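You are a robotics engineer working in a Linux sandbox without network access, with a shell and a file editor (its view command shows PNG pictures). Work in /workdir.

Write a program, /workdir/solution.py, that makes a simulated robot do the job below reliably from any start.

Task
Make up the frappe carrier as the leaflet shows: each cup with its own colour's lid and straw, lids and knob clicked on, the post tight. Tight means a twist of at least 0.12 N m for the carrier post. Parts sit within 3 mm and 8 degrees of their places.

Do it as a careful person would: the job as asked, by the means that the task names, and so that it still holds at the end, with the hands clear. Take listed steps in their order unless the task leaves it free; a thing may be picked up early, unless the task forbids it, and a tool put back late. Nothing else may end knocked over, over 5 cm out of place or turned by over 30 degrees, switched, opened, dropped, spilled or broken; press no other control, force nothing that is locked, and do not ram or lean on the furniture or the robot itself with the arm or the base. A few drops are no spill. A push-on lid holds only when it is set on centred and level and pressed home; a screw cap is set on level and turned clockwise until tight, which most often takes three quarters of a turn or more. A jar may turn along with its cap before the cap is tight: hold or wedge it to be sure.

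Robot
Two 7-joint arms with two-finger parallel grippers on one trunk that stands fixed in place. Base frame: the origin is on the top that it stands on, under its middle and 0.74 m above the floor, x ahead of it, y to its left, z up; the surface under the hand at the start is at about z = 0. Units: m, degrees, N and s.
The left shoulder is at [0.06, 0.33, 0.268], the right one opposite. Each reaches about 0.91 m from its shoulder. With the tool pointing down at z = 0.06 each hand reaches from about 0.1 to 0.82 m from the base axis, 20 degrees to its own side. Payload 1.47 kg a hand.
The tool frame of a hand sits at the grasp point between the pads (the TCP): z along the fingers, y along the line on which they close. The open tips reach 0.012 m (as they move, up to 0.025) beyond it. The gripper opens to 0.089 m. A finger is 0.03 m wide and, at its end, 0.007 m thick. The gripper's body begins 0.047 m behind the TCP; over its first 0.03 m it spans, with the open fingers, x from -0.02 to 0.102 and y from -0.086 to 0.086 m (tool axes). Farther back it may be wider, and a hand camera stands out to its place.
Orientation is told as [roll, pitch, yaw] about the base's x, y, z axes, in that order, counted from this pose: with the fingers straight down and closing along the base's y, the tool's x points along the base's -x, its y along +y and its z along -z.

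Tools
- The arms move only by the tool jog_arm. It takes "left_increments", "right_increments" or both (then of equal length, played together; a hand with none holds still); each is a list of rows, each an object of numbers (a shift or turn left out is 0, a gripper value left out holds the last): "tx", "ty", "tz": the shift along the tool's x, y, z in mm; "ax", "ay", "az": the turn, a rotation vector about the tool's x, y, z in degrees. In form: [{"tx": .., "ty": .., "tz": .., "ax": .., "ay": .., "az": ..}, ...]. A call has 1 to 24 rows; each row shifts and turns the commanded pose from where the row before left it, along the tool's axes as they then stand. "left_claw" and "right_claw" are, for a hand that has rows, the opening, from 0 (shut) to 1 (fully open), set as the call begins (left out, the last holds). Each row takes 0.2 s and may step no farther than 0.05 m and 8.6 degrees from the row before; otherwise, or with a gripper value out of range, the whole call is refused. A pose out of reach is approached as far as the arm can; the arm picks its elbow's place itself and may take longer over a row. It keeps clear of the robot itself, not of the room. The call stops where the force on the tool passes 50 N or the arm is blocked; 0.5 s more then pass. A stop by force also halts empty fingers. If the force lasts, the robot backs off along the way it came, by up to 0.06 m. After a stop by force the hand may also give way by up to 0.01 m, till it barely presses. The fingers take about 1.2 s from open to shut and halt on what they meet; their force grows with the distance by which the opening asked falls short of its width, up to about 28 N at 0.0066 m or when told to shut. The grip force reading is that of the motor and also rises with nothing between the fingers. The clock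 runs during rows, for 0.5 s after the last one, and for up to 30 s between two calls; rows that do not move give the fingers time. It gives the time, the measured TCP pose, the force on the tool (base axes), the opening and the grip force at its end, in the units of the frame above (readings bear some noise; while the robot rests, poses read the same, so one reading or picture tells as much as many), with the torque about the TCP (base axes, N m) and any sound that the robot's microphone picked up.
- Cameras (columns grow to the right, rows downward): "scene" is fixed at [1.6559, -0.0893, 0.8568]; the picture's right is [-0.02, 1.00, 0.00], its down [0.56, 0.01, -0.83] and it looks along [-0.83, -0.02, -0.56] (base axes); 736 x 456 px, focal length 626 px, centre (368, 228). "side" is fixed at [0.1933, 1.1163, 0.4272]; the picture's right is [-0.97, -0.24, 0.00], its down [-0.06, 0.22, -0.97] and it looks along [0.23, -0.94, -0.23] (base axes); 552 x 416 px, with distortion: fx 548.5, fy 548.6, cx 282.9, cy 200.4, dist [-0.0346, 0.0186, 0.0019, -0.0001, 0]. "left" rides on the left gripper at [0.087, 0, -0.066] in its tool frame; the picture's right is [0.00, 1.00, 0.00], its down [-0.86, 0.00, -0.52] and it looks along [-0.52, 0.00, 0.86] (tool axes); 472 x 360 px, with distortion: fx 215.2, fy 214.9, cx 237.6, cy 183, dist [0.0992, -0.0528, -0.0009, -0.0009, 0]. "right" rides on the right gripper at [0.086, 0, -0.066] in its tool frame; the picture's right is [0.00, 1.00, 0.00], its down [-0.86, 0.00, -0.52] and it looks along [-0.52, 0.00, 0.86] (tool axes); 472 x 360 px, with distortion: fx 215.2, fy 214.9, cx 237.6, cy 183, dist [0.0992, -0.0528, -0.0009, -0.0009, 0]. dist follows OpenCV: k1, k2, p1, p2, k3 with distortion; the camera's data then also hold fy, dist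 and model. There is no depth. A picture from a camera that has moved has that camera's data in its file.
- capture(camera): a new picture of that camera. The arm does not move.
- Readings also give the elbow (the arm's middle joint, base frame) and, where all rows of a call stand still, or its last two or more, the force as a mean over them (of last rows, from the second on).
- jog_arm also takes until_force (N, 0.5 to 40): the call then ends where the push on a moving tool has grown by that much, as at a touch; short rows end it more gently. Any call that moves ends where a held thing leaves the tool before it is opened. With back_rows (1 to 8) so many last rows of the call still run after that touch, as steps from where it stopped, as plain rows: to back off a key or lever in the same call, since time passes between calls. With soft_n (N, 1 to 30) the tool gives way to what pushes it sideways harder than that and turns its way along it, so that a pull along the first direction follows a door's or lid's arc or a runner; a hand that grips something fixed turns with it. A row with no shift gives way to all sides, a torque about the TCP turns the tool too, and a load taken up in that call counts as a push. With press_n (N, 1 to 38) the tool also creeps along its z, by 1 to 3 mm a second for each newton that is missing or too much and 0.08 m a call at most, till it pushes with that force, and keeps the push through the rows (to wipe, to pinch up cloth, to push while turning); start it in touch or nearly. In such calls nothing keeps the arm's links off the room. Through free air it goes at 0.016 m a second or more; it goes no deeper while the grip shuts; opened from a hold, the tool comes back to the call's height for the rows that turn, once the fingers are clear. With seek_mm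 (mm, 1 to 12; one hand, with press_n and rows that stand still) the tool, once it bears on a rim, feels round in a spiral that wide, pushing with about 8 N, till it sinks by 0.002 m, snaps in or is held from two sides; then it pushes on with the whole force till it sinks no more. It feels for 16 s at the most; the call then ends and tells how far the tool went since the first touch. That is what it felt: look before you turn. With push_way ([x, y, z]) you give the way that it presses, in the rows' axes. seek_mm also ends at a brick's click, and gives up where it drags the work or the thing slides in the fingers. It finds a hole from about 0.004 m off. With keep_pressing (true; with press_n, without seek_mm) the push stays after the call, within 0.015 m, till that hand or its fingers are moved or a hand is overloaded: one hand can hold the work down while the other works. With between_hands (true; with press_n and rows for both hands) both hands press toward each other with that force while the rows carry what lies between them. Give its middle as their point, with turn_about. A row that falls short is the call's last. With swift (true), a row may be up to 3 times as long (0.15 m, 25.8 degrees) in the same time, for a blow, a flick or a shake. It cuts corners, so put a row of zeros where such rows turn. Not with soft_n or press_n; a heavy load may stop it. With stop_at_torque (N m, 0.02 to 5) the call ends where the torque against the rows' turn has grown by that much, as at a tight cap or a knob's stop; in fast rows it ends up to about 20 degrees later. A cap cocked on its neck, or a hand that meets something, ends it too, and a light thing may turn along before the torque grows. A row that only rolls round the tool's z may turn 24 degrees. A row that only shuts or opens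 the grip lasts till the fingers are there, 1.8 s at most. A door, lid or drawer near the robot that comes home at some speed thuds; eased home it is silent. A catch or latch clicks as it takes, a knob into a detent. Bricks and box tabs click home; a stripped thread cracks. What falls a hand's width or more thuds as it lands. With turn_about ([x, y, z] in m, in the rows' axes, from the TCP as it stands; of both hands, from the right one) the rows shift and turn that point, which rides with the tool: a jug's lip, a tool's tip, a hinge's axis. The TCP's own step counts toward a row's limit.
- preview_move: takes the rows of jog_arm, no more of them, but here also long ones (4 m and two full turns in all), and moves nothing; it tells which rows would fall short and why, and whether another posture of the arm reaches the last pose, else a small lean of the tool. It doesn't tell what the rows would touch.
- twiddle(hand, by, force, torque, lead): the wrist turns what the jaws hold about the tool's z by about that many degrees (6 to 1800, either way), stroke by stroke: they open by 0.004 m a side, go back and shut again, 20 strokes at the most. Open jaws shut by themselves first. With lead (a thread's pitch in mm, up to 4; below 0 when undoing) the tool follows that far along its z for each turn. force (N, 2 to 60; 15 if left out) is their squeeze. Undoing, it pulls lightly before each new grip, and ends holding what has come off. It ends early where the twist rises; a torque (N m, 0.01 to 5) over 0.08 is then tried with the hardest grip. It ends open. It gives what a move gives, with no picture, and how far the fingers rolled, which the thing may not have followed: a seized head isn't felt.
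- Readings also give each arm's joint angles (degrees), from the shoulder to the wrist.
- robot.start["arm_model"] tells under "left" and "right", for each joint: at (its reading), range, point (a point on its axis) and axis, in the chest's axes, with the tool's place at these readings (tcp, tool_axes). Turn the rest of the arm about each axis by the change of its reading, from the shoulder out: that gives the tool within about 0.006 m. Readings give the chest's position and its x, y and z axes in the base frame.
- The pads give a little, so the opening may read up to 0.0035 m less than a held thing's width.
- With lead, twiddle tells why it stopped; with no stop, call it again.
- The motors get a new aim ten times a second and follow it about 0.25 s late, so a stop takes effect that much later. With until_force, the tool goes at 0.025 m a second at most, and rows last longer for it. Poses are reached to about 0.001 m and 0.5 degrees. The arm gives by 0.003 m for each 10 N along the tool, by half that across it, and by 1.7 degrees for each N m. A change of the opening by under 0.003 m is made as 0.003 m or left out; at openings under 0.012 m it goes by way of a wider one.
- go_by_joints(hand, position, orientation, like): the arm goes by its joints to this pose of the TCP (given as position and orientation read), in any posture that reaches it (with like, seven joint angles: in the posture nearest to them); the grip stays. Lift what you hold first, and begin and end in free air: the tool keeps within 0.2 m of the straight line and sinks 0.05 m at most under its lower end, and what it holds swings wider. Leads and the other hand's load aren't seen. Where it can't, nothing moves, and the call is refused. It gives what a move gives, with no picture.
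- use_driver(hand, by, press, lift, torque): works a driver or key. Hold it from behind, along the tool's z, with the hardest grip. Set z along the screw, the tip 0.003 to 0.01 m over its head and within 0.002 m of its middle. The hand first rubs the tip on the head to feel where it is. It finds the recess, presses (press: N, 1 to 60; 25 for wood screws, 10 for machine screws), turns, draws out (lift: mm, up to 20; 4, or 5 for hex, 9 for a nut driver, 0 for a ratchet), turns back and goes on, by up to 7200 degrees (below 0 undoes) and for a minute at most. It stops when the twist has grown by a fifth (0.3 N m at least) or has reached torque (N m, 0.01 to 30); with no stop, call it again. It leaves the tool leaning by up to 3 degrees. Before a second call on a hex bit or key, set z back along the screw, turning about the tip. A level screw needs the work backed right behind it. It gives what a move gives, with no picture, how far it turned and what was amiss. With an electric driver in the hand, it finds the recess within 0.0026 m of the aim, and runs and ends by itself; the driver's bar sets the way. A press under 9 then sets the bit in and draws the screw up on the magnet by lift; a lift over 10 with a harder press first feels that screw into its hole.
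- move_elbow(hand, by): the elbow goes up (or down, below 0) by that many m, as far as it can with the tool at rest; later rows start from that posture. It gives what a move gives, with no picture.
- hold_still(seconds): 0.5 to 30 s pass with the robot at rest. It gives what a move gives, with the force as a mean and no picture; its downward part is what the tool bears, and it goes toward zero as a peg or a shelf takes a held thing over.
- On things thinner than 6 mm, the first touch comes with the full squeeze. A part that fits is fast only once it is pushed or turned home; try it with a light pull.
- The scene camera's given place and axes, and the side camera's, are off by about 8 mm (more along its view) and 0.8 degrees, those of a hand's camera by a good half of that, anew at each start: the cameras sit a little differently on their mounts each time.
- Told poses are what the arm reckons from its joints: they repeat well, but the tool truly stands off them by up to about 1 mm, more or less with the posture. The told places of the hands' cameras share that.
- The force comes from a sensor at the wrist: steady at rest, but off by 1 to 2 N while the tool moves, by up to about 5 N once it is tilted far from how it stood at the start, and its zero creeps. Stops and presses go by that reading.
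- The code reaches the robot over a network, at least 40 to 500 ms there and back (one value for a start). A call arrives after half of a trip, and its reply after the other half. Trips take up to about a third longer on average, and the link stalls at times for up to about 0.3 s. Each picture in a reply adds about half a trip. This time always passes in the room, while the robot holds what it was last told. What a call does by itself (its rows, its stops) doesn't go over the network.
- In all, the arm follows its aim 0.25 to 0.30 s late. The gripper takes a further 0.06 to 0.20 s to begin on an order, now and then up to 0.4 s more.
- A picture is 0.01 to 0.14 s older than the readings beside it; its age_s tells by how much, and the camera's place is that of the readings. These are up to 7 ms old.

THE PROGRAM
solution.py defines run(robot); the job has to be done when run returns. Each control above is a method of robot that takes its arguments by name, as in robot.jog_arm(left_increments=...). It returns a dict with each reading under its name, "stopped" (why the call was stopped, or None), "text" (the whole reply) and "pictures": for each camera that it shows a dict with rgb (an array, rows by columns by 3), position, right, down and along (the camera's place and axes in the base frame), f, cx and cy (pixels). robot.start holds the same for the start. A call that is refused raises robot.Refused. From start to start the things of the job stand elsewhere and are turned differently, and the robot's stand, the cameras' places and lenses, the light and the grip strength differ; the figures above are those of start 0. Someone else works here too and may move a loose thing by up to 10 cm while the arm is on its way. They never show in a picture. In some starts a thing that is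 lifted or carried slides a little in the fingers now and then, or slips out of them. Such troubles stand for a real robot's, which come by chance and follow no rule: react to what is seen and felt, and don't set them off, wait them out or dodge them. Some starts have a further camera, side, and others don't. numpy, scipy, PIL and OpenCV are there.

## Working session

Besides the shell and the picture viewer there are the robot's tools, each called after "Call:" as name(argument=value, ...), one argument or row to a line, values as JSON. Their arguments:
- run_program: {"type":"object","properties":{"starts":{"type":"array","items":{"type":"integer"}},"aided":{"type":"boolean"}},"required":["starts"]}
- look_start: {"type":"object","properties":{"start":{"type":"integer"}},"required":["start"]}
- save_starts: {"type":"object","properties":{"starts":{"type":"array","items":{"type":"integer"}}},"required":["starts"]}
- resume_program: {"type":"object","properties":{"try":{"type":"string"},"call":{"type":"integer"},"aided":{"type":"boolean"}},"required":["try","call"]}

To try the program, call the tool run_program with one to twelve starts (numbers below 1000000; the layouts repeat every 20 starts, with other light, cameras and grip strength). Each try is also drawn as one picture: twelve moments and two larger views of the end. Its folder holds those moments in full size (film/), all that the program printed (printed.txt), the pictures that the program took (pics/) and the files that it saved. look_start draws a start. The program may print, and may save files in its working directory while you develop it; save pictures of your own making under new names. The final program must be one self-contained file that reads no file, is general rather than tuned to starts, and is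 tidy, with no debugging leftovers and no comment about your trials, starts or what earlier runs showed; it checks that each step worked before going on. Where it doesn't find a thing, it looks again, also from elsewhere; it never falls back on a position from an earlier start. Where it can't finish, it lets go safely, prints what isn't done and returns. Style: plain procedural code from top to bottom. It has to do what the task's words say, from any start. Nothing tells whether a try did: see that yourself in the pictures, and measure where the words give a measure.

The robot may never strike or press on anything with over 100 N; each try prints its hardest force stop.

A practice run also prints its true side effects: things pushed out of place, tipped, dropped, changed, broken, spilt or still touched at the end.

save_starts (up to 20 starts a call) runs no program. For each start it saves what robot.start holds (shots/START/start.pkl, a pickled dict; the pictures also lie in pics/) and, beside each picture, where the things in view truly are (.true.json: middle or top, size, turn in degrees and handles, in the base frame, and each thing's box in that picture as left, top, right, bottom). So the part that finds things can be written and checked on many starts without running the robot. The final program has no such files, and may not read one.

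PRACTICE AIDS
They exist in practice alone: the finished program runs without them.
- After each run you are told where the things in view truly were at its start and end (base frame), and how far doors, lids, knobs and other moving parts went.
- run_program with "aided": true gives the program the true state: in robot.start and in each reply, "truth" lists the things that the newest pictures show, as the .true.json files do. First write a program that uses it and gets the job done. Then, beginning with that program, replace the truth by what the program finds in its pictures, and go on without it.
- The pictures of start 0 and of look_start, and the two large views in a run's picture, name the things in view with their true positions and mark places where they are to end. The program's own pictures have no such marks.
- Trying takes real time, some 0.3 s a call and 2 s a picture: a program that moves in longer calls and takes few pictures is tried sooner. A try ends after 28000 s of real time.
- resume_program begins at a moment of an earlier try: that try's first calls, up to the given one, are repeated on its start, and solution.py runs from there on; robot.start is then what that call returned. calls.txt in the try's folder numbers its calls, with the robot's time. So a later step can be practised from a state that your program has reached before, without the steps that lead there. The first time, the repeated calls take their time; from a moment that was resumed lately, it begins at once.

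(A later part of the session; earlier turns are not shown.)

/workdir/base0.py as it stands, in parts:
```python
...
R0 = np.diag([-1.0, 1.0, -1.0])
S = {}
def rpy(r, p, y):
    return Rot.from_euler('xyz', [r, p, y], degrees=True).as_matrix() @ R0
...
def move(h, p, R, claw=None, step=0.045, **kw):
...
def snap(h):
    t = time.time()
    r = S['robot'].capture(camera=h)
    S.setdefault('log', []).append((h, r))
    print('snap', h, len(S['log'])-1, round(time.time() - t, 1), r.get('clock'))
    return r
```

Call:
run_program(
  starts=[0],
  aided=true,
)

```text
start 0: the program ran to its end; ended at 59 s after 46 calls; force stops 0; side effects: none; picture: runs/003_start0/film.png
truly, at the start (base frame, m): red frappe cup middle [0.616, -0.285, 0.058], turned -110.0 degrees; red drinking straw middle [0.271, 0.09, 0.085], turned 135.0 degrees; blue frappe cup middle [0.52, -0.3, 0.058], turned 133.0 degrees; blue drinking straw middle [0.22, 0.141, 0.085], turned 135.0 degrees; yellow frappe cup middle [0.454, -0.252, 0.058], turned -169.0 degrees; yellow drinking straw middle [0.296, 0.064, 0.085], turned 135.0 degrees; green frappe cup middle [0.628, -0.404, 0.058], turned -20.0 degrees; green drinking straw middle [0.245, 0.115, 0.085], turned 135.0 degrees; milk portion pot middle [0.357, -0.148, 0.022], turned -130.0 degrees; milk portion pot middle [0.536, 0.037, 0.022], turned 30.0 degrees; milk portion pot middle [0.284, 0.192, 0.022], turned 168.0 degrees; milk portion pot middle [0.214, 0.067, 0.022], turned 115.0 degrees; coffee tin middle [0.392, 0.143, 0.042], turned -57.0 degrees; sugar tin middle [0.368, 0.032, 0.042], turned -162.0 degrees; carrier post middle [0.301, -0.039, 0.089], turned 135.0 degrees; carrying knob middle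 [0.267, 0.012, 0.025], turned -108.0 degrees
truly, at the end (base frame, m): red frappe cup middle [0.616, -0.285, 0.058], turned -110.0 degrees; red drinking straw middle [0.271, 0.09, 0.085], turned 135.0 degrees; blue frappe cup middle [0.52, -0.3, 0.058], turned 133.0 degrees; blue drinking straw middle [0.22, 0.141, 0.085], turned 135.0 degrees; yellow frappe cup middle [0.454, -0.252, 0.058], turned -169.0 degrees; yellow drinking straw middle [0.296, 0.064, 0.085], turned 135.0 degrees; green frappe cup middle [0.628, -0.404, 0.058], turned -20.0 degrees; green drinking straw middle [0.245, 0.115, 0.085], turned 135.0 degrees; milk portion pot middle [0.357, -0.148, 0.022], turned -130.0 degrees; milk portion pot middle [0.536, 0.037, 0.022], turned 30.0 degrees; milk portion pot middle [0.284, 0.192, 0.022], turned 168.0 degrees; milk portion pot middle [0.214, 0.067, 0.022], turned 115.0 degrees; coffee tin middle [0.392, 0.143, 0.042], turned -57.0 degrees; sugar tin middle [0.368, 0.032, 0.042], turned -162.0 degrees; carrier post middle [0.301, -0.039, 0.089], turned 135.0 degrees; carrying knob middle [0.267, 0.012, 0.025], turned -108.0 degrees
5 (right hand): the arm was blocked (upper arm on something outside); the commanded pose is now the measured one 28.0 [] 3.4 [146.0, -80.0, -73.7, 102.4, -70.7, 103.1, -112.7] [-0.2, 0.1, -0.2]
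snap right 10 1.4 None
move right [ 0.55 -0.1   0.25] [0.5497, -0.0993, 0.2506] [0.0, -0.3, 45.3] None 30.4 [] 2.2 [149.7, -75.6, -68.8, 91.4, -74.2, 109.9, -158.7] [-0.1, 0.3, -0.1]
move right [ 0.72 -0.3   0.25] [0.7197, -0.3013, 0.2494] [0.1, 0.4, -0.4] None 32.4 [] 2.8 [155.2, -71.2, -80.2, 46.8, -82.2, 110.1, -154.6] [0.0, 0.6, 0.2]
snap right 11 1.4 None
move right [ 0.78 -0.3   0.2 ] [0.7494, -0.3008, 0.2243] [-0.2, 0.1, 0.1] None 34.5 [] 2.0 [172.7, -72.1, -86.5, 19.1, -87.4, 108.2, -167.3] [-0.6, 0.1, -0.1]
snap right 12 1.4 None
move right [ 0.8 -0.3  0.1] [0.7652, -0.3011, 0.1829] [-0.3, -0.7, 0.0] None 37.2 [] 2.6 [171.5, -75.2, -91.2, 21.5, -83.8, 102.7, -166.6] [0.0, 0.0, 0.0]
snap right 13 1.7 None
move right [ 0.8  -0.3   0.25] [0.7643, -0.301, 0.1829] [-0.3, -0.5, 0.0] None 38.7 [] 1.4 [171.3, -75.2, -91.1, 21.7, -83.8, 102.9, -166.4] [-0.1, 0.0, 0.0]
move right [ 0.55 -0.35  0.3 ] [0.5494, -0.3496, 0.3008] [0.1, -0.1, -44.8] None 41.1 [] 2.8 [111.0, -61.1, -69.6, 97.7, -57.7, 103.7, -97.2] [-0.4, -0.1, 0.2]
snap right 14 1.4 None
move right [ 0.55 -0.35  0.3 ] [0.5497, -0.3503, 0.2998] [-0.2, -0.1, -90.4] None 43.6 [] 2.4 [108.2, -53.5, -74.2, 98.2, -51.3, 97.9, -55.4] [0.0, 0.0, 0.2]
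snap right 15 1.8 None
move right [ 0.55 -0.35  0.3 ] [0.5506, -0.3499, 0.3006] [-0.3, -19.8, -110.0] None 45.8 [] 1.8 [122.9, -41.2, -88.0, 90.5, -52.7, 107.1, -37.1] [0.2, 0.2, -0.2]
snap right 16 1.7 None
move left [0.3  0.03 0.25] [0.3008, 0.0301, 0.251] [0.0, 0.1, 0.0] None 49.1 [] 2.9 [50.7, -17.2, 0.5, 130.7, 0.2, 66.5, -129.0] [-0.1, -0.1, 0.2]
snap left 17 1.7 None
move left [0.3  0.03 0.25] [0.3, 0.0304, 0.2493] [0.1, -0.2, -44.9] None 51.6 [] 2.2 [56.2, -17.5, -4.4, 131.2, -1.6, 66.0, -172.2] [0.0, -0.3, 0.1]
snap left 18 1.5 None
move left [0.3  0.03 0.25] [0.3, 0.0294, 0.2495] [-0.1, -0.1, -90.0] None 54.2 [] 2.6 [140.1, -60.3, -62.0, 126.4, -50.0, 91.9, -175.3] [-0.3, -0.4, 0.2]
snap left 19 1.8 None
move left [0.3  0.03 0.25] [0.2991, 0.0303, 0.2499] [0.0, 0.0, -110.9] None 56.4 [] 2.1 [175.2, -106.0, -41.2, 121.7, -77.0, 139.6, -175.2] [-0.2, 0.0, 0.1]
snap left 20 1.5 None
move left [ 0.3  -0.04  0.2 ] [0.2996, -0.0402, 0.1998] [0.0, 0.3, -90.3] None 58.5 [] 2.0 [170.3, -93.6, -60.6, 118.1, -78.5, 117.8, -159.9] [0.0, -0.1, 0.2]
snap left 21 1.5 None
```

```bash
cd /workdir; ls runs/003_start0 runs/003_start0/pics; head -60 runs/003_start0/printed.txt; head -20 runs/003_start0/calls.txt
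```

```text
runs/003_start0:
calls.txt
film
film.png
log.pkl
pics
printed.txt
solution.py

runs/003_start0/pics:
000_left.json
000_left.png
000_right.json
000_right.png
000_scene.json
000_scene.png
000_side.json
000_side.png
002_left.json
002_left.png
004_right.json
004_right.png
007_right.json
007_right.png
009_right.json
009_right.png
011_right.json
011_right.png
014_right.json
014_right.png
016_right.json
016_right.png
019_right.json
019_right.png
021_right.json
021_right.png
024_right.json
024_right.png
026_right.json
026_right.png
030_right.json
030_right.png
032_right.json
032_right.png
035_right.json
035_right.png
038_right.json
038_right.png
041_right.json
041_right.png
043_right.json
043_right.png
046_left.json
046_left.png
048_left.json
048_left.png
051_left.json
051_left.png
053_left.json
053_left.png
055_left.json
055_left.png
/workdir/runs/003_start0 True 2 ['Refused', 'start']
move left [0.3  0.25 0.3 ] [0.2998, 0.2507, 0.2995] [-0.2, -0.1, -0.1] None 1.8 [] 2.7 [39.9, -47.8, -14.7, 142.3, -10.7, 84.4, -149.1] [0.4, -0.1, 0.3]
clock: 1.8
left_position: [0.2998, 0.2507, 0.2995]
left_orientation: [-0.2, -0.1, -0.1]
left_contact_force: [0.4, -0.1, 0.3]
left_ft_torque: [0.02, 0.06, 0.0]
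left_finger_gap: 0.0887
left_gripper_force: 0.0
left_joint angles: [39.9, -47.8, -14.7, 142.3, -10.7, 84.4, -149.1]
left_elbow: [-0.0722, 0.4581, 0.5031]
right_position: [0.4907, -0.3997, 0.2714]
right_orientation: [0.0, 0.0, 0.0]
right_contact_force: [0.0, -0.1, 0.1]
right_ft_torque: [0.01, 0.0, 0.0]
right_finger_gap: 0.0887
right_gripper_force: 0.0
right_joint angles: [90.6, -58.9, -67.0, 113.6, -52.4, 95.7, -147.4]
right_elbow: [0.1109, -0.5699, 0.437]
left joints allow a turn about the tool's z of: [110.0, -330.0]
chest position: [0.0001, -0.0, 0.2681]
chest axes: [[1.0, 0.0001, 0.0], [-0.0001, 1.0, 0.0], [0.0, 0.0, 1.0]]
snap left 0 3.2 None
taken
dict_keys(['stopped', 'text', 'taken', 'truth', 'pictures'])
move right [ 0.5  -0.1   0.25] [0.4998, -0.1003, 0.2491] [-0.2, 0.1, -0.1] None 4.5 [] 3.6 [134.9, -44.4, -84.2, 104.9, -44.5, 83.6, -120.4] [-0.3, 0.2, -0.2]
snap right 1 1.9 None
move right [ 0.5  -0.1   0.25] [0.4995, -0.0997, 0.2508] [0.4, 19.7, 0.1] None 6.6 [] 2.3 [150.2, -50.7, -95.0, 84.3, -34.3, 101.2, -125.9] [0.2, 0.1, -0.1]
snap right 2 2.8 None
move right [ 0.5  -0.1   0.25] [0.5006, -0.1003, 0.2501] [-0.2, 0.3, 45.3] None 9.4 [] 3.2 [137.1, -53.5, -79.6, 103.7, -52.4, 90.4, -161.1] [0.0, 0.0, -0.5]
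snap right 3 1.9 None
move right [ 0.5  -0.1   0.25] [0.5003, -0.1008, 0.2499] [0.1, 19.8, 44.7] None 11.3 [] 2.3 [159.1, -51.7, -94.9, 80.5, -46.3, 111.3, -165.0] [0.0, -0.1, 0.0]
snap right 4 1.7 None
move right [ 0.5  -0.1   0.25] [0.4974, -0.0973, 0.255] [1.9, 8.8, 70.6] stopped in row 6 (right hand): the arm was blocked (upper arm on something outside); the commanded pose is now the measured one 13.7 [] 3.5 [155.9, -79.3, -63.3, 91.8, -74.5, 124.4, -175.9] [-0.1, 0.0, -0.3]
snap right 5 2.3 None
move right [ 0.5  -0.1   0.25] [0.4981, -0.0985, 0.2599] [0.9, 9.1, 70.6] stopped in row 2 (right hand): the arm was blocked (upper arm on something outside); the commanded pose is now the measured one 15.3 [] 2.0 [156.8, -79.8, -62.0, 91.4, -76.0, 126.2, -175.9] [-0.2, 0.0, 0.0]
snap right 6 1.6 None
move right [ 0.5  -0.1   0.25] [0.4998, -0.1001, 0.249] [-0.3, 0.1, -44.9] None 19.8 [] 5.8 [145.4, -77.1, -65.8, 101.7, -71.2, 110.5, -61.9] [-0.2, -0.1, 0.2]
snap right 7 1.9 None
move right [ 0.5  -0.1   0.25] [0.5003, -0.0994, 0.2545] [0.5, 13.9, -45.0] stopped in row 3 (right hand): the arm was blocked (upper arm on something outside); the commanded pose is now the measured one 21.9 [] 2.0 [144.0, -82.5, -63.9, 97.4, -64.8, 108.5, -64.2] [0.0, 0.1, 0.0]
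snap right 8 1.4 None
move right [ 0.5  -0.06  0.14] [0.5009, -0.0879, 0.2229] [2.8, 8.9, -15.9] stopped in row 6 (right hand): the arm was blocked (upper arm on something outside); the commanded pose is now the measured one 25.1 [] 3.6 [145.8, -80.6, -68.8, 98.9, -67.2, 106.9, -92.2] [0.1, -0.3, -0.2]
snap right 9 1.9 None
move right [ 0.5  -0.06  0.1 ] [0.5018, -0.0788, 0.1854] [2.5, 4.9, 5.5] stopped in row 5 (right hand): the arm was blocked (upper arm on something outside); the commanded pose is now the measured one 28.0 [] 3.4 [146.0, -80.0, -73.7, 102.4, -70.7, 103.1, -112.7] [-0.2, 0.1, -0.2]
snap right 10 1.4 None
move right [ 0.55 -0.1   0.25] [0.5497, -0.0993, 0.2506] [0.0, -0.3, 45.3] None 30.4 [] 2.2 [149.7, -75.6, -68.8, 91.4, -74.2, 109.9, -158.7] [-0.1, 0.3, -0.1]
move right [ 0.72 -0.3   0.25] [0.7197, -0.3013, 0.2494] [0.1, 0.4, -0.4] None 32.4 [] 2.8 [155.2, -71.2, -80.2, 46.8, -82.2, 110.1, -154.6] [0.0, 0.6, 0.2]
snap right 11 1.4 None
move right [ 0.78 -0.3   0.2 ] [0.7494, -0.3008, 0.2243] [-0.2, 0.1, 0.1] None 34.5 [] 2.0 [172.7, -72.1, -86.5, 19.1, -87.4, 108.2, -167.3] [-0.6, 0.1, -0.1]
snap right 12 1.4 None
move right [ 0.8 -0.3  0.1] [0.7652, -0.3011, 0.1829] [-0.3, -0.7, 0.0] None 37.2 [] 2.6 [171.5, -75.2, -91.2, 21.5, -83.8, 102.7, -166.6] [0.0, 0.0, 0.0]
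snap right 13 1.7 None
move right [ 0.8  -0.3   0.25] [0.7643, -0.301, 0.1829] [-0.3, -0.5, 0.0] None 38.7 [] 1.4 [171.3, -75.2, -91.1, 21.7, -83.8, 102.9, -166.4] [-0.1, 0.0, 0.0]
move right [ 0.55 -0.35  0.3 ] [0.5494, -0.3496, 0.3008] [0.1, -0.1, -44.8] None 41.1 [] 2.8 [111.0, -61.1, -69.6, 97.7, -57.7, 103.7, -97.2] [-0.4, -0.1, 0.2]
snap right 14 1.4 None
move right [ 0.55 -0.35  0.3 ] [0.5497, -0.3503, 0.2998] [-0.2, -0.1, -90.4] None 43.6 [] 2.4 [108.2, -53.5, -74.2, 98.2, -51.3, 97.9, -55.4] [0.0, 0.0, 0.2]
snap right 15 1.8 None
move right [ 0.55 -0.35  0.3 ] [0.5506, -0.3499, 0.3006] [-0.3, -19.8, -110.0] None 45.8 [] 1.8 [122.9, -41.2, -88.0, 90.5, -52.7, 107.1, -37.1] [0.2, 0.2, -0.2]
snap right 16 1.7 None
move left [0.3  0.03 0.25] [0.3008, 0.0301, 0.251] [0.0, 0.1, 0.0] None 49.1 [] 2.9 [50.7, -17.2, 0.5, 130.7, 0.2, 66.5, -129.0] [-0.1, -0.1, 0.2]
1 1.8 s jog_arm
2 2.1 s capture
3 4.5 s jog_arm
4 4.9 s capture
5 6.6 s jog_arm
6 7.0 s capture
7 9.4 s jog_arm
8 9.7 s capture
9 11.3 s jog_arm
10 11.6 s capture
11 13.7 s jog_arm
12 14.0 s capture
13 15.3 s jog_arm
14 15.6 s capture
15 19.8 s jog_arm
16 20.2 s capture
17 21.9 s jog_arm
18 22.2 s capture
19 25.1 s jog_arm
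20 25.4 s capture
```

View /workdir/runs/003_start0/film.png

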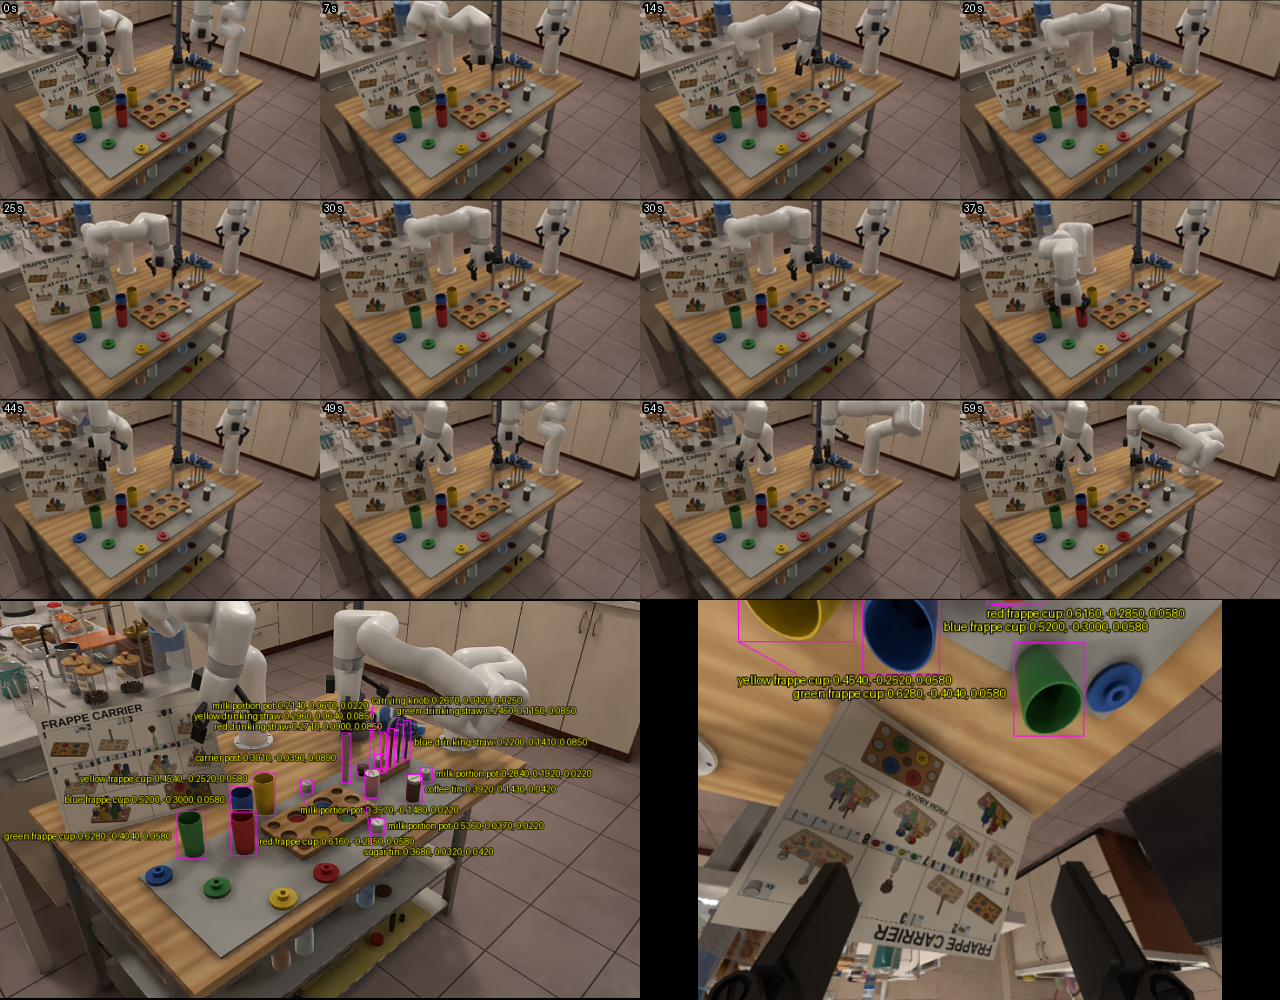

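```bash
cd /workdir; cat > tools.py <<'EOF'
import cv2, numpy as np, pickle, json, glob
def sheet(ims, path, cols=3, scale=1.0, labels=None):
    ims=[cv2.resize(i,None,fx=scale,fy=scale,interpolation=cv2.INTER_CUBIC) if scale!=1 else i.copy() for i in ims]
    H=max(i.shape[0] for i in ims);W=max(i.shape[1] for i in ims)
    ims=[cv2.copyMakeBorder(i,0,H-i.shape[0],0,W-i.shape[1],0) for i in ims]
    for k,i in enumerate(ims):
        cv2.putText(i,str(labels[k] if labels is not None else k),(4,16),0,0.55,(0,255,255),1)
    while len(ims)%cols: ims.append(np.zeros_like(ims[0]))
    cv2.imwrite(path,np.vstack([np.hstack(ims[i:i+cols]) for i in range(0,len(ims),cols)]))
def bgr(p): return np.ascontiguousarray(p['rgb'][:,:,::-1])
def truth(s):
    seen={}
    for f in sorted(glob.glob(f'/workdir/shots/{s}/pics/*.true.json')):
        for t in json.load(open(f))['things']:
            seen[(t['name'],tuple(t['centre']))]=t
    return list(seen.values())
def start(s): return pickle.load(open(f'/workdir/shots/{s}/start.pkl','rb'))
EOF
python3 -c "
from tools import *
L=pickle.load(open('runs/003_start0/log.pkl','rb'))
idx=[1,2,3,4,10,12,13,17,18,19,20,21]
sheet([bgr(L[i][1]['pictures'][L[i][0]]) for i in idx],'tmp/a.png',3,labels=idx)
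print(L[1][1]['taken'], [t['name'] for t in L[13][1]['truth']] if isinstance(L[13][1]['truth'],list) else L[13][1]['truth'])
"
```

```text
 ['red frappe cup', 'red drinking straw', 'blue frappe cup', 'blue drinking straw', 'yellow frappe cup', 'yellow drinking straw', 'green frappe cup', 'green drinking straw', 'milk portion pot', 'milk portion pot', 'milk portion pot', 'milk portion pot', 'coffee tin', 'sugar tin', 'carrier post', 'carrying knob']
```

View /workdir/tmp/a.png

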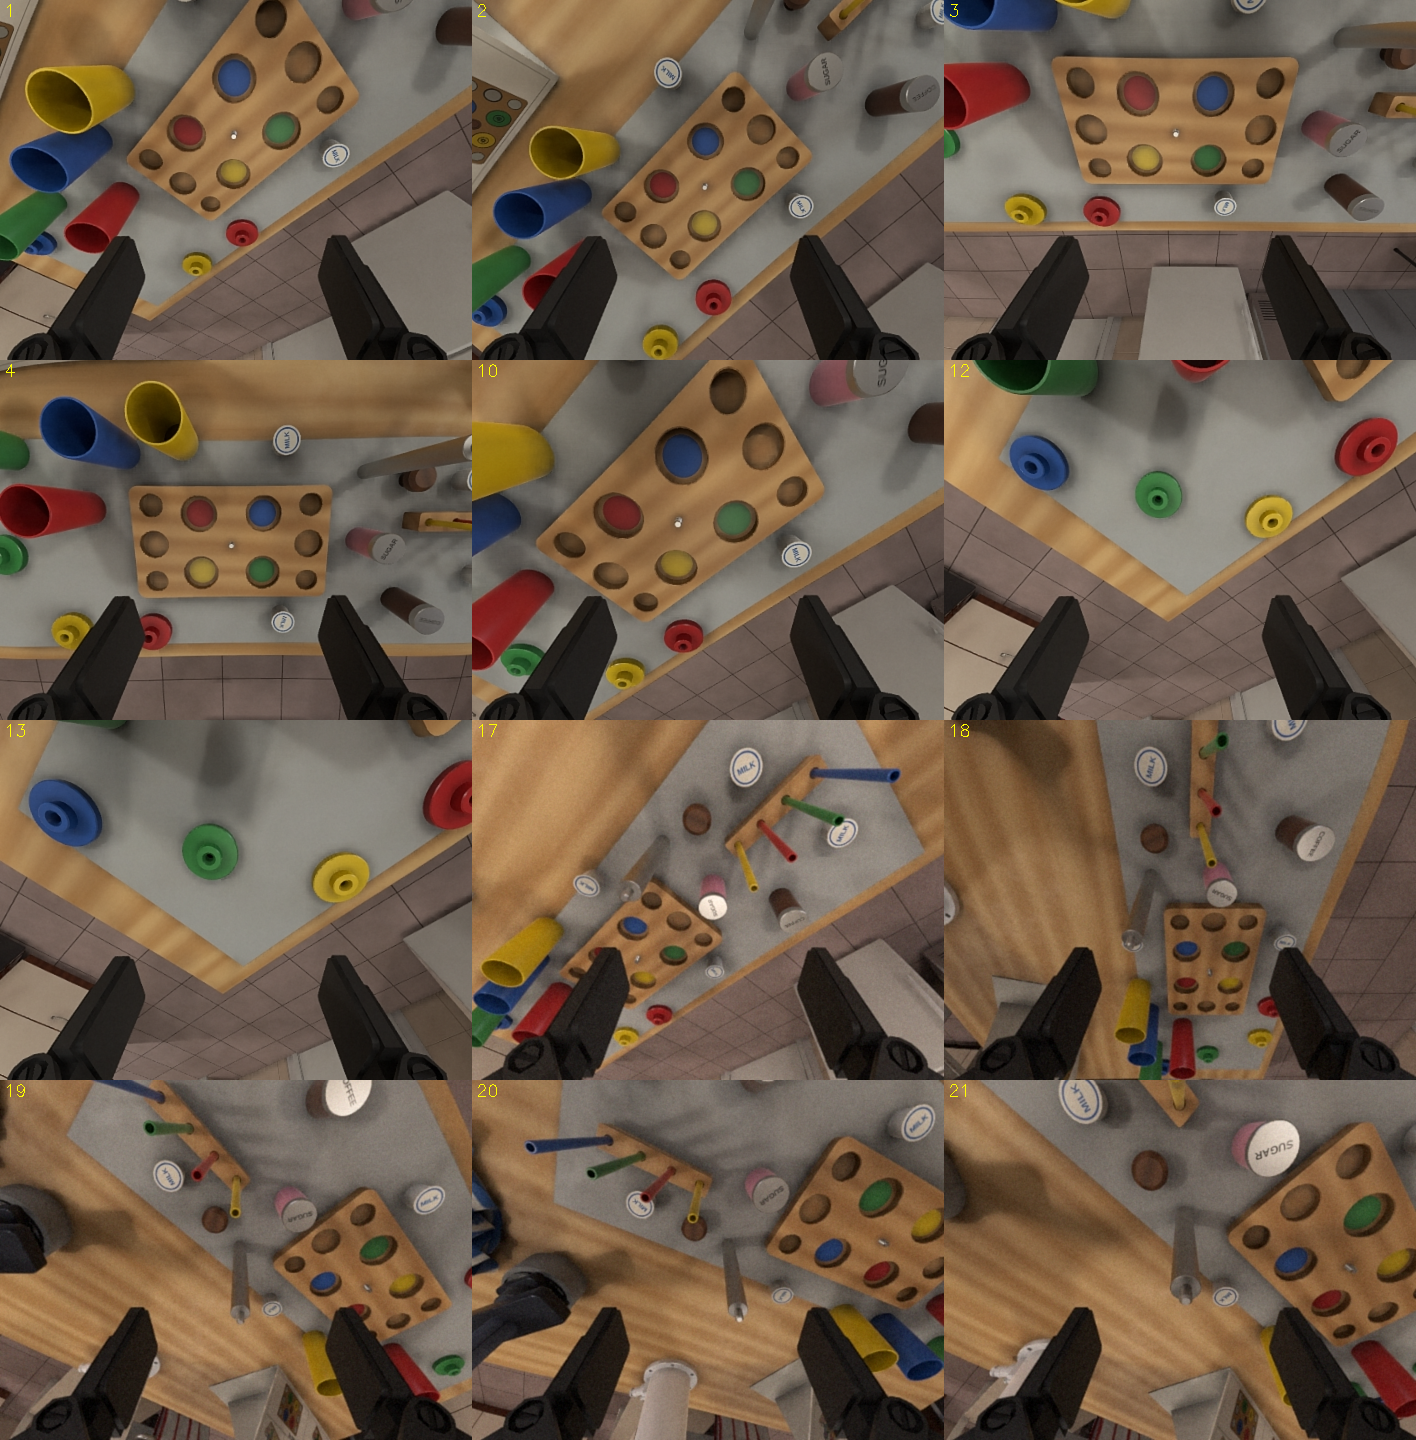

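```bash
cd /workdir; cat >> tools.py <<'EOF'
def proj(p, X):
    X=np.asarray(X,float); d=X-p['position']
    x=d@p['right']; y=d@p['down']; z=d@p['along']
    x=x/z;y=y/z
    if 'dist' in p:
        k1,k2,p1,p2,k3=p['dist']; r2=x*x+y*y; g=1+k1*r2+k2*r2*r2+k3*r2**3
        x,y=x*g+2*p1*x*y+p2*(r2+2*x*x), y*g+p1*(r2+2*y*y)+2*p2*x*y
    return np.stack([p['f']*x+p['cx'],p.get('fy',p['f'])*y+p['cy']],-1)
def ray(p,uv):
    uv=np.asarray(uv,float).reshape(-1,1,2)
    K=np.array([[p['f'],0,p['cx']],[0,p.get('fy',p['f']),p['cy']],[0,0,1]])
    n=cv2.undistortPoints(uv,K,np.array(p.get('dist',np.zeros(5)),float)).reshape(-1,2)
    return n[:,:1]*p['right']+n[:,1:]*p['down']+p['along']
def hit(p,uv,z):
    d=ray(p,uv); return p['position']+d*((z-p['position'][2])/d[:,2:])
def ortho(p,z,x0,x1,y0,y1,res):
    xs=np.arange(x0,x1,res); ys=np.arange(y0,y1,res)
    X=np.stack(list(np.meshgrid(xs,ys,indexing='ij'))+[np.full((len(xs),len(ys)),z)],-1)
    uv=proj(p,X).astype(np.float32)
    return cv2.remap(bgr(p),uv[...,0],uv[...,1],cv2.INTER_CUBIC)
EOF
python3 -c "
from tools import *
ims=[]
for s in range(20):
    p=start(s)['pictures']['scene']
    o=ortho(p,0.016,0,1.0,-0.7,0.4,0.003)
    for x in np.arange(0,1.0,0.1): cv2.line(o,(0,int(x/0.003)),(6,int(x/0.003)),(255,255,255))
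    cv2.circle(o,(int(0.37/0.003),20),int(0.72/0.003),(255,255,255),1)
    cv2.circle(o,(int(1.03/0.003),20),int(0.72/0.003),(255,0,255),1)
    ims.append(o)
sheet(ims,'tmp/a.png',5)
"
```

```text
(no output)
```

View /workdir/tmp/a.png

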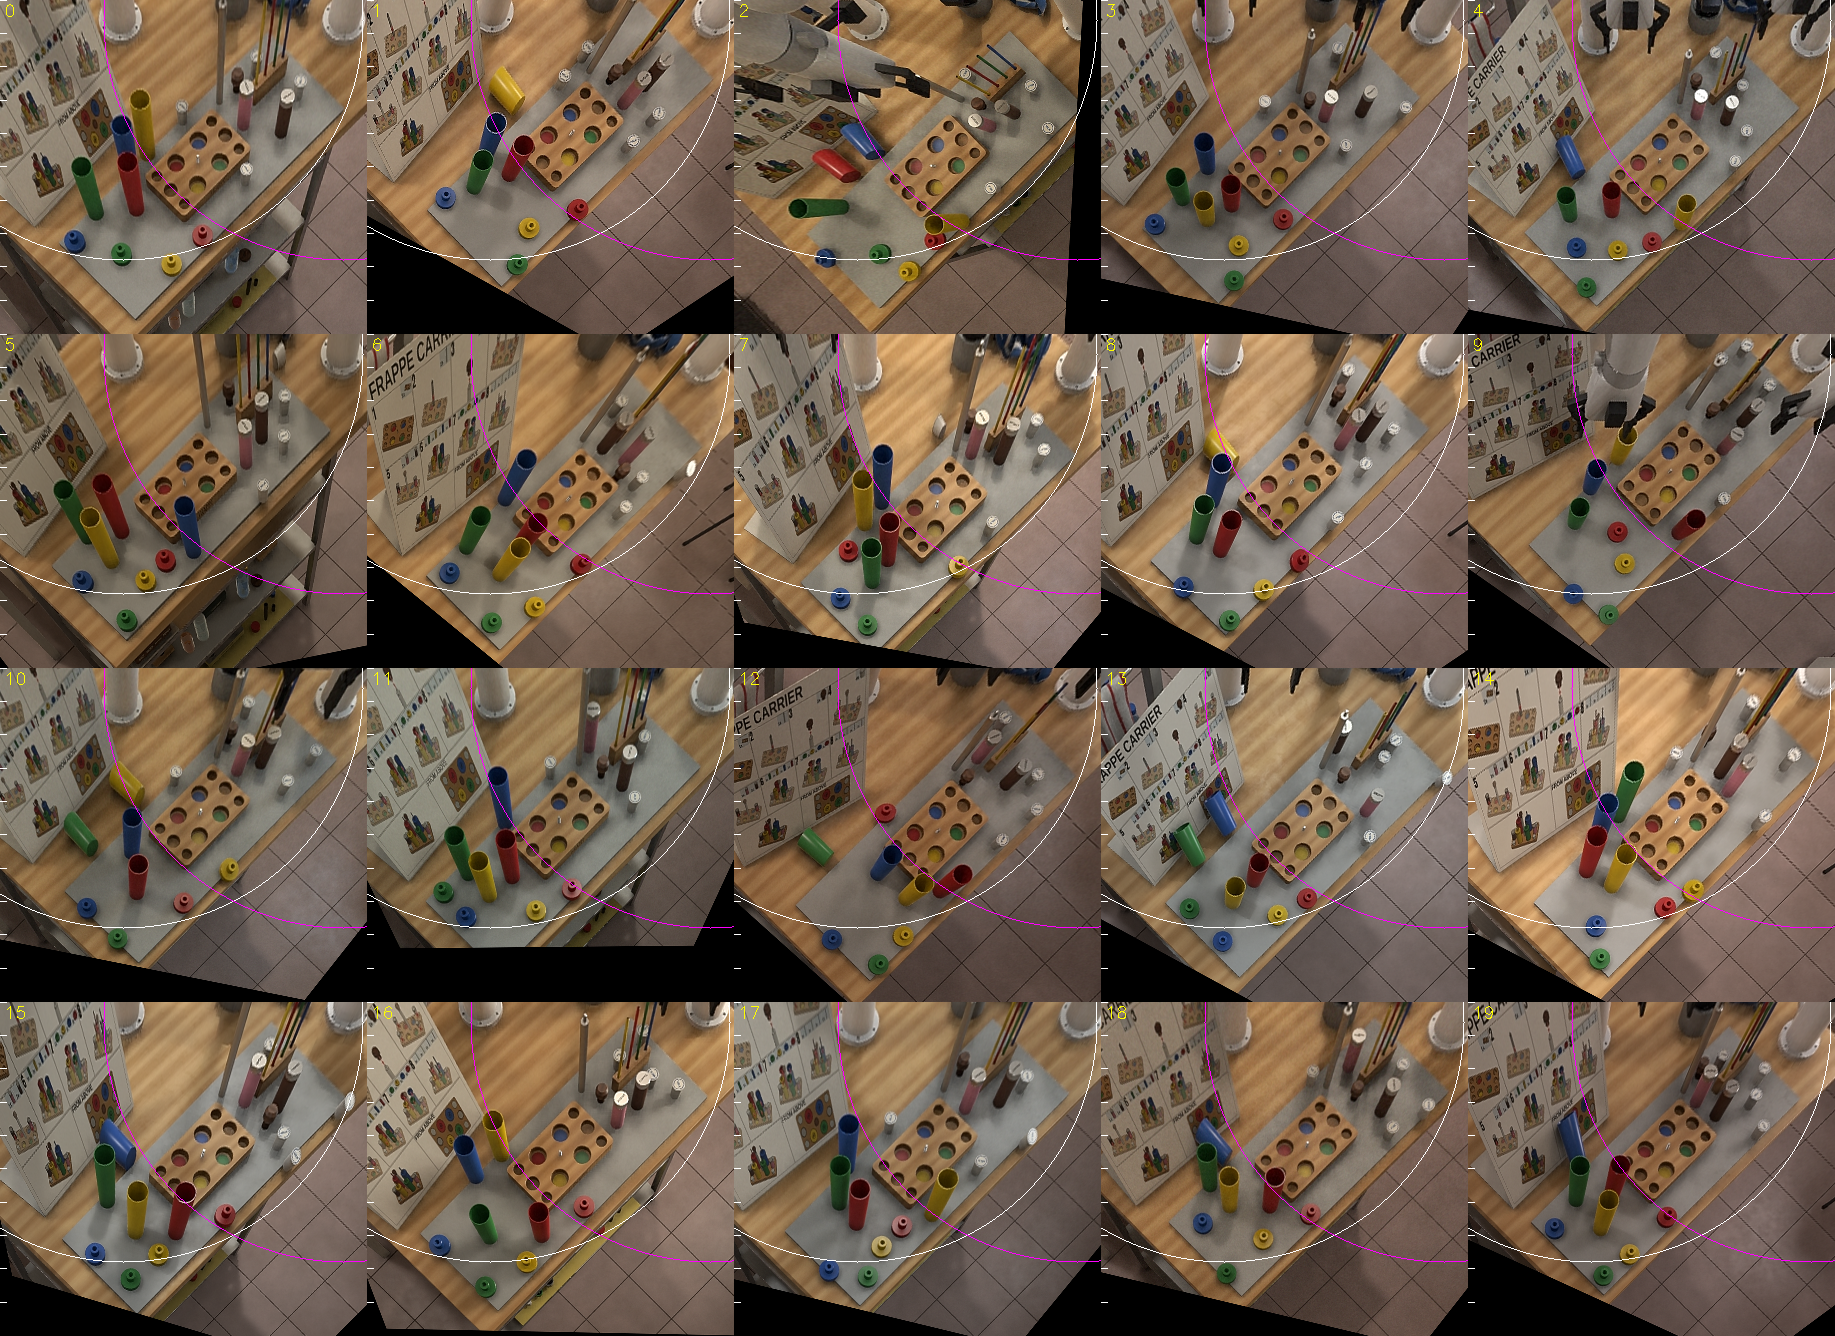

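```bash
cd /workdir; cat >> base0.py <<'EOF'

def chain(h, q):
    m = S['robot'].start['arm_model'][h]
    q = np.atleast_2d(q); n = len(q)
    R = np.tile(np.eye(3), (n, 1, 1)); t = np.tile(np.array(S['robot'].start['chest position'], float), (n, 1))
    pts, axs = [], []
    for i in range(7):
        a = np.array(m['axis'][i], float); a /= np.linalg.norm(a); c = np.array(m['point'][i])
        pts.append(R @ c + t); axs.append(R @ a)
        Ri = Rot.from_rotvec(np.radians(q[:, i:i + 1] - m['at'][i]) * a).as_matrix()
        t = t + np.einsum('nij,nj->ni', R, c - Ri @ c); R = R @ Ri
    return R @ np.array(m['tcp']) + t, R @ np.array(m['tool_axes']).T, np.stack(pts, 1), np.stack(axs, 1)
def ik(h, p, R, q3=0.0):
    p = np.atleast_2d(p); R = np.reshape(R, (-1, 3, 3)); n = len(p)
    m = S['robot'].start['arm_model'][h]
    lo, hi = np.array(m['range']).T
    head = np.degrees(np.arctan2(p[:, 1] - m['point'][0][1], p[:, 0] - m['point'][0][0]))
    q = np.tile([0, 0, q3, 90, 0, 90, 0.0], (n, 1)); q[:, 0] = head * m['axis'][0][2]
    p1, R1, _, ax = chain(h, q)
    x = np.einsum('nji,nj->ni', R1, R[:, :, 0])
    q[:, 6] = np.degrees(np.arctan2(x[:, 1], x[:, 0])) * np.sign(np.sum(ax[:, 6] * R1[:, :, 2], 1))
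    free = [0, 1, 3, 4, 5, 6]
    for it in range(40):
        p1, R1, pts, ax = chain(h, q)
        e = np.hstack([p - p1, 0.3 * Rot.from_matrix(R @ R1.transpose(0, 2, 1)).as_rotvec()])
        J = np.concatenate([np.cross(ax, p1[:, None] - pts), 0.3 * ax], 2)[:, free]
        d = np.linalg.solve(J @ J.transpose(0, 2, 1) + 1e-4 * np.eye(6), J @ e[:, :, None])[:, :, 0]
        q[:, free] += np.degrees(d * np.minimum(1, 0.4 / np.maximum(np.abs(d).max(1, keepdims=True), 1e-9)))
        q[:, 6] = (q[:, 6] + 180) % 360 - 180
        q[:, :6] = np.clip(q[:, :6], lo[:6], hi[:6])
    return q, np.linalg.norm(e, axis=1)
def euler(R): return [float(v) for v in Rot.from_matrix(R @ R0).as_euler('xyz', degrees=True)]
def goj(h, p, R, q3=0.0):
    q, e = ik(h, p, R, q3)
    t = time.time()
    try:
        r = S['robot'].go_by_joints(hand=h, position=[float(v) for v in p], orientation=euler(R), like=[float(v) for v in q[0]])
    except S['robot'].Refused as ex:
        print('refused', h, p, euler(R), np.round(q[0]), e, ex); return None
    S['last'] = r
    print('goj', h, np.round(p, 4), np.round(euler(R), 1), r[h + '_position'], r[h + '_orientation'], r['stopped'], r['clock'], round(time.time() - t, 1), np.round(q[0]), np.round(e, 4), r[h+'_joint angles'], r[h+'_contact_force'])
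    return r
EOF
cat > t1.py <<'EOF'
from base0 import *
from tools import *
class Rb: pass
rb=Rb(); rb.start=start(0); S['robot']=rb
np.set_printoptions(precision=3,suppress=True,linewidth=200)
for h in ('left','right'):
    p,R,pts,ax=chain(h,np.zeros(7)); print(p,R[0]); print(pts[0]); print(ax[0])
    p,R,pts,ax=chain(h,[0,0,0,90,0,90,0]); print(p,R[0]); print(pts[0])
print(chain('right',[110.0, -61.1, -69.6, 97.7, -57.7, 103.7, -97.2])[0])
for x in (0.3,0.5,0.7,0.76,0.78,0.8,0.85,0.89):
    for pit in (0,-20,-30,-40):
        R=Rot.from_euler('y',pit,degrees=True).as_matrix()@rpy(0,0,180)
        q,e=ik('right',[x,-0.33,0.03],R)
        if e[0]<1e-3: print(x,pit,R[:,2],q,e); break
# leaflet corners from hand clicks
EOF
python3 t1.py; python3 -c "
import cv2
from tools import *
sheet([bgr(start(s)['pictures']['scene'])[60:400,0:330] for s in (0,7,14)]+[bgr(start(s)['pictures']['side'])[60:400,150:480] for s in (0,7,14)],'tmp/a.png',3,1.5)"
```

```text
[[-0.041  0.33   1.15 ]] [[-1. -0.  0.]
 [ 0. -1.  0.]
 [ 0.  0.  1.]]
[[ 0.06   0.33   0.268]
 [ 0.06   0.33   0.268]
 [ 0.06   0.33   0.561]
 [ 0.113  0.33   0.561]
 [ 0.035  0.33   0.903]
 [ 0.035  0.33   0.903]
 [-0.041  0.33   1.   ]]
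[[ 0.  0. -1.]
 [ 0.  1.  0.]
 [-0. -0. -1.]
 [-0.  1. -0.]
 [-0. -0. -1.]
 [-0.  1.  0.]
 [-0. -0. -1.]]
[[0.531 0.33  0.392]] [[ 1.  0. -0.]
 [ 0. -1.  0.]
 [-0. -0. -1.]]
[[0.06  0.33  0.268]
 [0.06  0.33  0.268]
 [0.06  0.33  0.561]
 [0.113 0.33  0.561]
 [0.455 0.33  0.639]
 [0.455 0.33  0.639]
 [0.531 0.33  0.542]]
[[-0.041 -0.33   1.15 ]] [[-1. -0. -0.]
 [ 0. -1.  0.]
 [-0.  0.  1.]]
[[ 0.06  -0.33   0.268]
 [ 0.06  -0.33   0.268]
 [ 0.06  -0.33   0.561]
 [ 0.113 -0.33   0.561]
 [ 0.035 -0.33   0.904]
 [ 0.035 -0.33   0.904]
 [-0.041 -0.33   1.001]]
[[ 0.  0.  1.]
 [ 0.  1.  0.]
 [ 0.  0.  1.]
 [ 0.  1. -0.]
 [-0.  0.  1.]
 [ 0.  1. -0.]
 [-0.  0.  1.]]
[[ 0.531 -0.33   0.392]] [[ 1.  0.  0.]
 [ 0. -1. -0.]
 [ 0.  0. -1.]]
[[ 0.06  -0.33   0.268]
 [ 0.06  -0.33   0.268]
 [ 0.06  -0.33   0.561]
 [ 0.113 -0.33   0.561]
 [ 0.455 -0.33   0.639]
 [ 0.455 -0.33   0.639]
 [ 0.531 -0.33   0.542]]
[[ 0.549 -0.358  0.301]]
0.3 0 [ 0.  0. -1.] [[ -0.02  -17.764   0.    175.168   0.003  22.598  -0.021]] [0.]
0.5 0 [ 0.  0. -1.] [[ -0.011  15.282   0.    135.264   0.003  29.455  -0.011]] [0.]
0.7 0 [ 0.  0. -1.] [[-0.008 46.502  0.    82.42   0.004 51.079 -0.006]] [0.]
0.76 0 [ 0.  0. -1.] [[-0.008 61.712  0.    54.861  0.004 63.429 -0.005]] [0.]
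0.78 0 [ 0.  0. -1.] [[-0.008 71.44   0.    36.99   0.005 71.572 -0.005]] [0.]
0.8 -20 [ 0.342  0.    -0.94 ] [[-0.008 54.975  0.    74.391  0.007 30.635 -0.009]] [0.]
0.85 -20 [ 0.342  0.    -0.94 ] [[-0.008 69.8    0.    46.797  0.006 43.404 -0.007]] [0.]
0.89 -30 [ 0.5    0.    -0.866] [[-0.007 77.573  0.    37.359  0.008 35.069 -0.008]] [0.]
```

View /workdir/tmp/a.png

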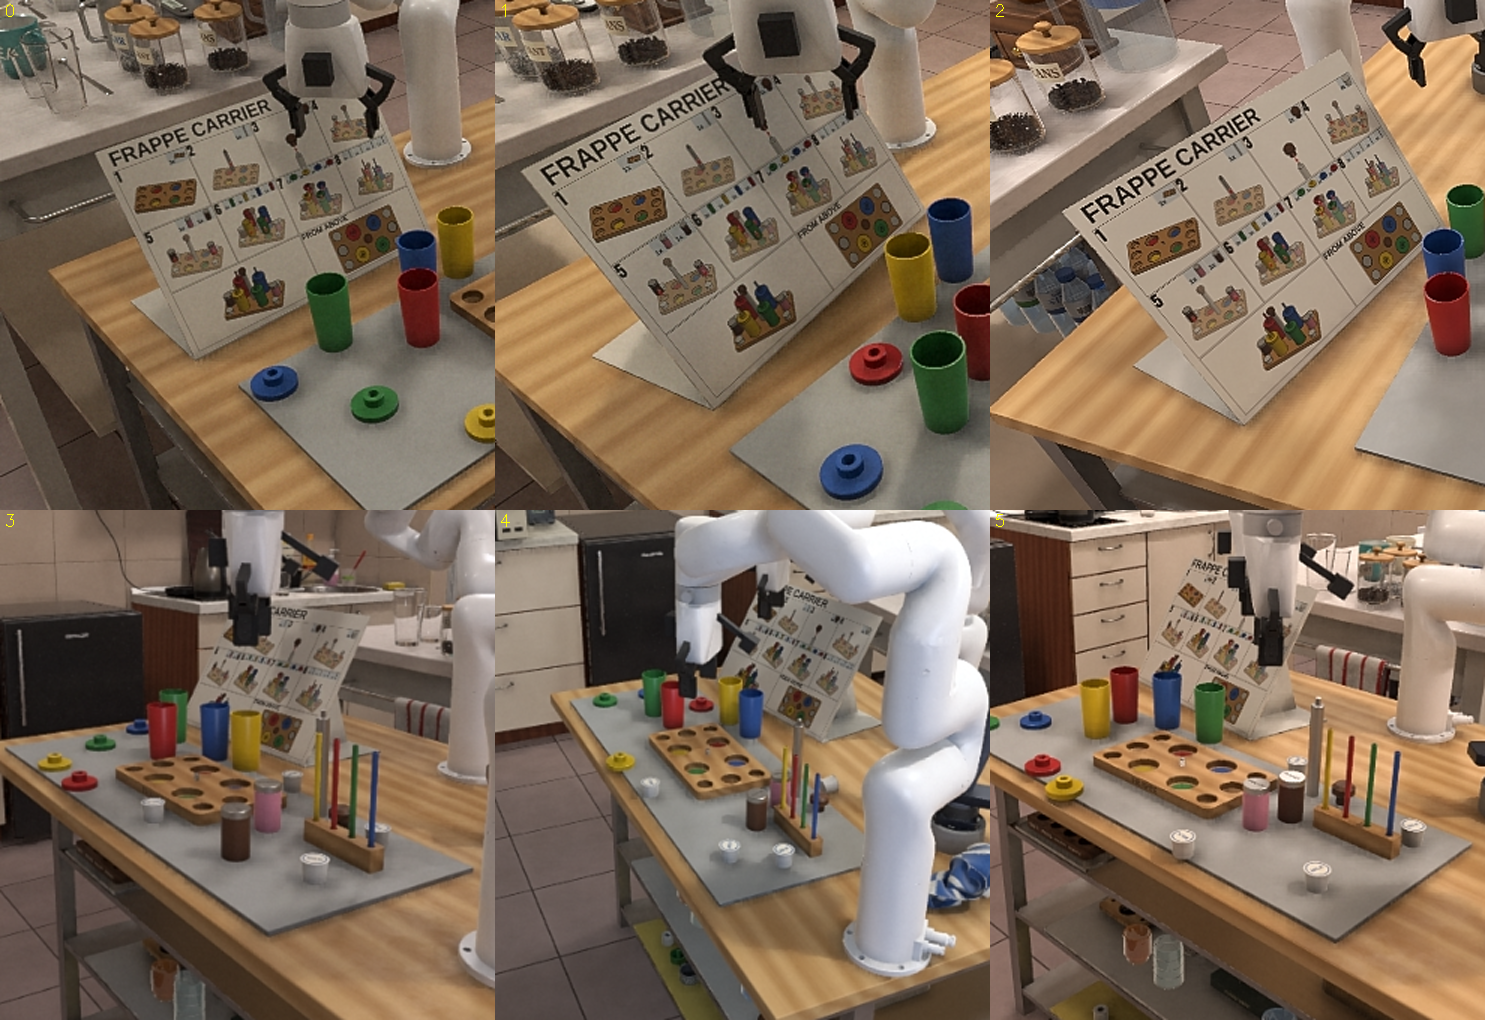

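```bash
cd /workdir; cat base0.py > solution.py; cat >> solution.py <<'EOF'
def tilt(head, t, yaw):
    ax = np.array([np.sin(np.radians(head)), -np.cos(np.radians(head)), 0])
    return Rot.from_rotvec(ax * t, degrees=True).as_matrix() @ rpy(0, 0, yaw)
def run(robot):
    S['robot'] = robot; S['last'] = robot.start
    print('T0', time.time())
    goj('left', [0.35, 0.3, 0.3], rpy(0, 0, 180))
    goj('right', [0.5, -0.1, 0.25], rpy(0, 0, 180)); snap('right')
    r = robot.hold_still(seconds=0.5); print(r['right_position'], r['right_orientation'], r['clock']); S['last'] = r
    for k in range(2):
        move('right', [0.5, -0.1, 0.25], rpy(0, 0, 180))
    for k in range(3):
        r = robot.jog_arm(right_increments=[dict(tx=0.5)]); S['last'] = r; print(r['right_position'], r['right_orientation'], r['clock'])
    r = robot.jog_arm(right_increments=[dict(tx=0)]); S['last'] = r; print(r['right_position'], r['right_orientation'], r['clock'])
    move('right', [0.5, -0.1, 0.16], rpy(0, 0, 225)); snap('right')
    move('right', [0.49, -0.075, 0.14], rpy(0, 0, 135)); snap('right')
    move('right', [0.49, -0.075, 0.08], rpy(0, 0, 135)); snap('right')
    move('right', [0.49, -0.075, 0.16], rpy(0, 0, 135))
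    move('right', [0.49, -0.075, 0.16], rpy(0, 0, 60)); snap('right')
    move('right', [0.49, -0.075, 0.25], rpy(0, 0, 60))
    goj('right', [0.47, -0.08, 0.22], tilt(-45, 20, 135)); snap('right')
    goj('right', [0.55, 0.03, 0.2], rpy(0, 0, 135))
    move('right', [0.536, 0.037, 0.07], rpy(0, 0, 135)); snap('right')
    move('right', [0.56, 0.0, 0.06], rpy(0, 0, 135)); snap('right')
    move('right', [0.56, 0.0, 0.22], rpy(0, 0, 135))
    move('right', [0.7, -0.1, 0.2], rpy(0, 0, 180)); snap('right')
    move('right', [0.7, -0.1, 0.06], rpy(0, 0, 180)); snap('right')
    move('right', [0.7, -0.1, 0.2], rpy(0, 0, 180))
    move('right', [0.79, -0.19, 0.2], tilt(0, 25, 180)); snap('right')
    move('right', [0.79, -0.19, 0.07], tilt(0, 25, 180)); snap('right')
    move('right', [0.79, -0.19, 0.2], tilt(0, 25, 180))
    move('right', [0.62, -0.29, 0.16], rpy(0, 0, 180)); snap('right')
    move('right', [0.6, -0.33, 0.25], rpy(0, 0, 225)); snap('right')
    goj('right', [0.55, -0.35, 0.3], rpy(0, 0, 250)); snap('right')
    goj('right', [0.45, -0.15, 0.3], rpy(0, 0, 180))
    goj('left', [0.3, 0.06, 0.24], rpy(0, 0, 180)); snap('left')
    move('left', [0.3, -0.0, 0.2], rpy(0, 0, 225)); snap('left')
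    goj('left', [0.35, 0.2, 0.3], rpy(0, 0, 180))
    goj('left', [0.45, 0.1, 0.33], tilt(-90, 59, 270)); snap('left')
    goj('right', [0.45, -0.15, 0.3], rpy(0, 0, 90)); snap('left')
    r = robot.jog_arm(right_increments=[dict(tx=0)], right_claw=0.0); S['last'] = r; snap('left'); snap('right')
    print(r['text'])
    pickle.dump(S['log'], open('log.pkl', 'wb'))
    print('T1', time.time())
EOF
```

```text
(no output)
```

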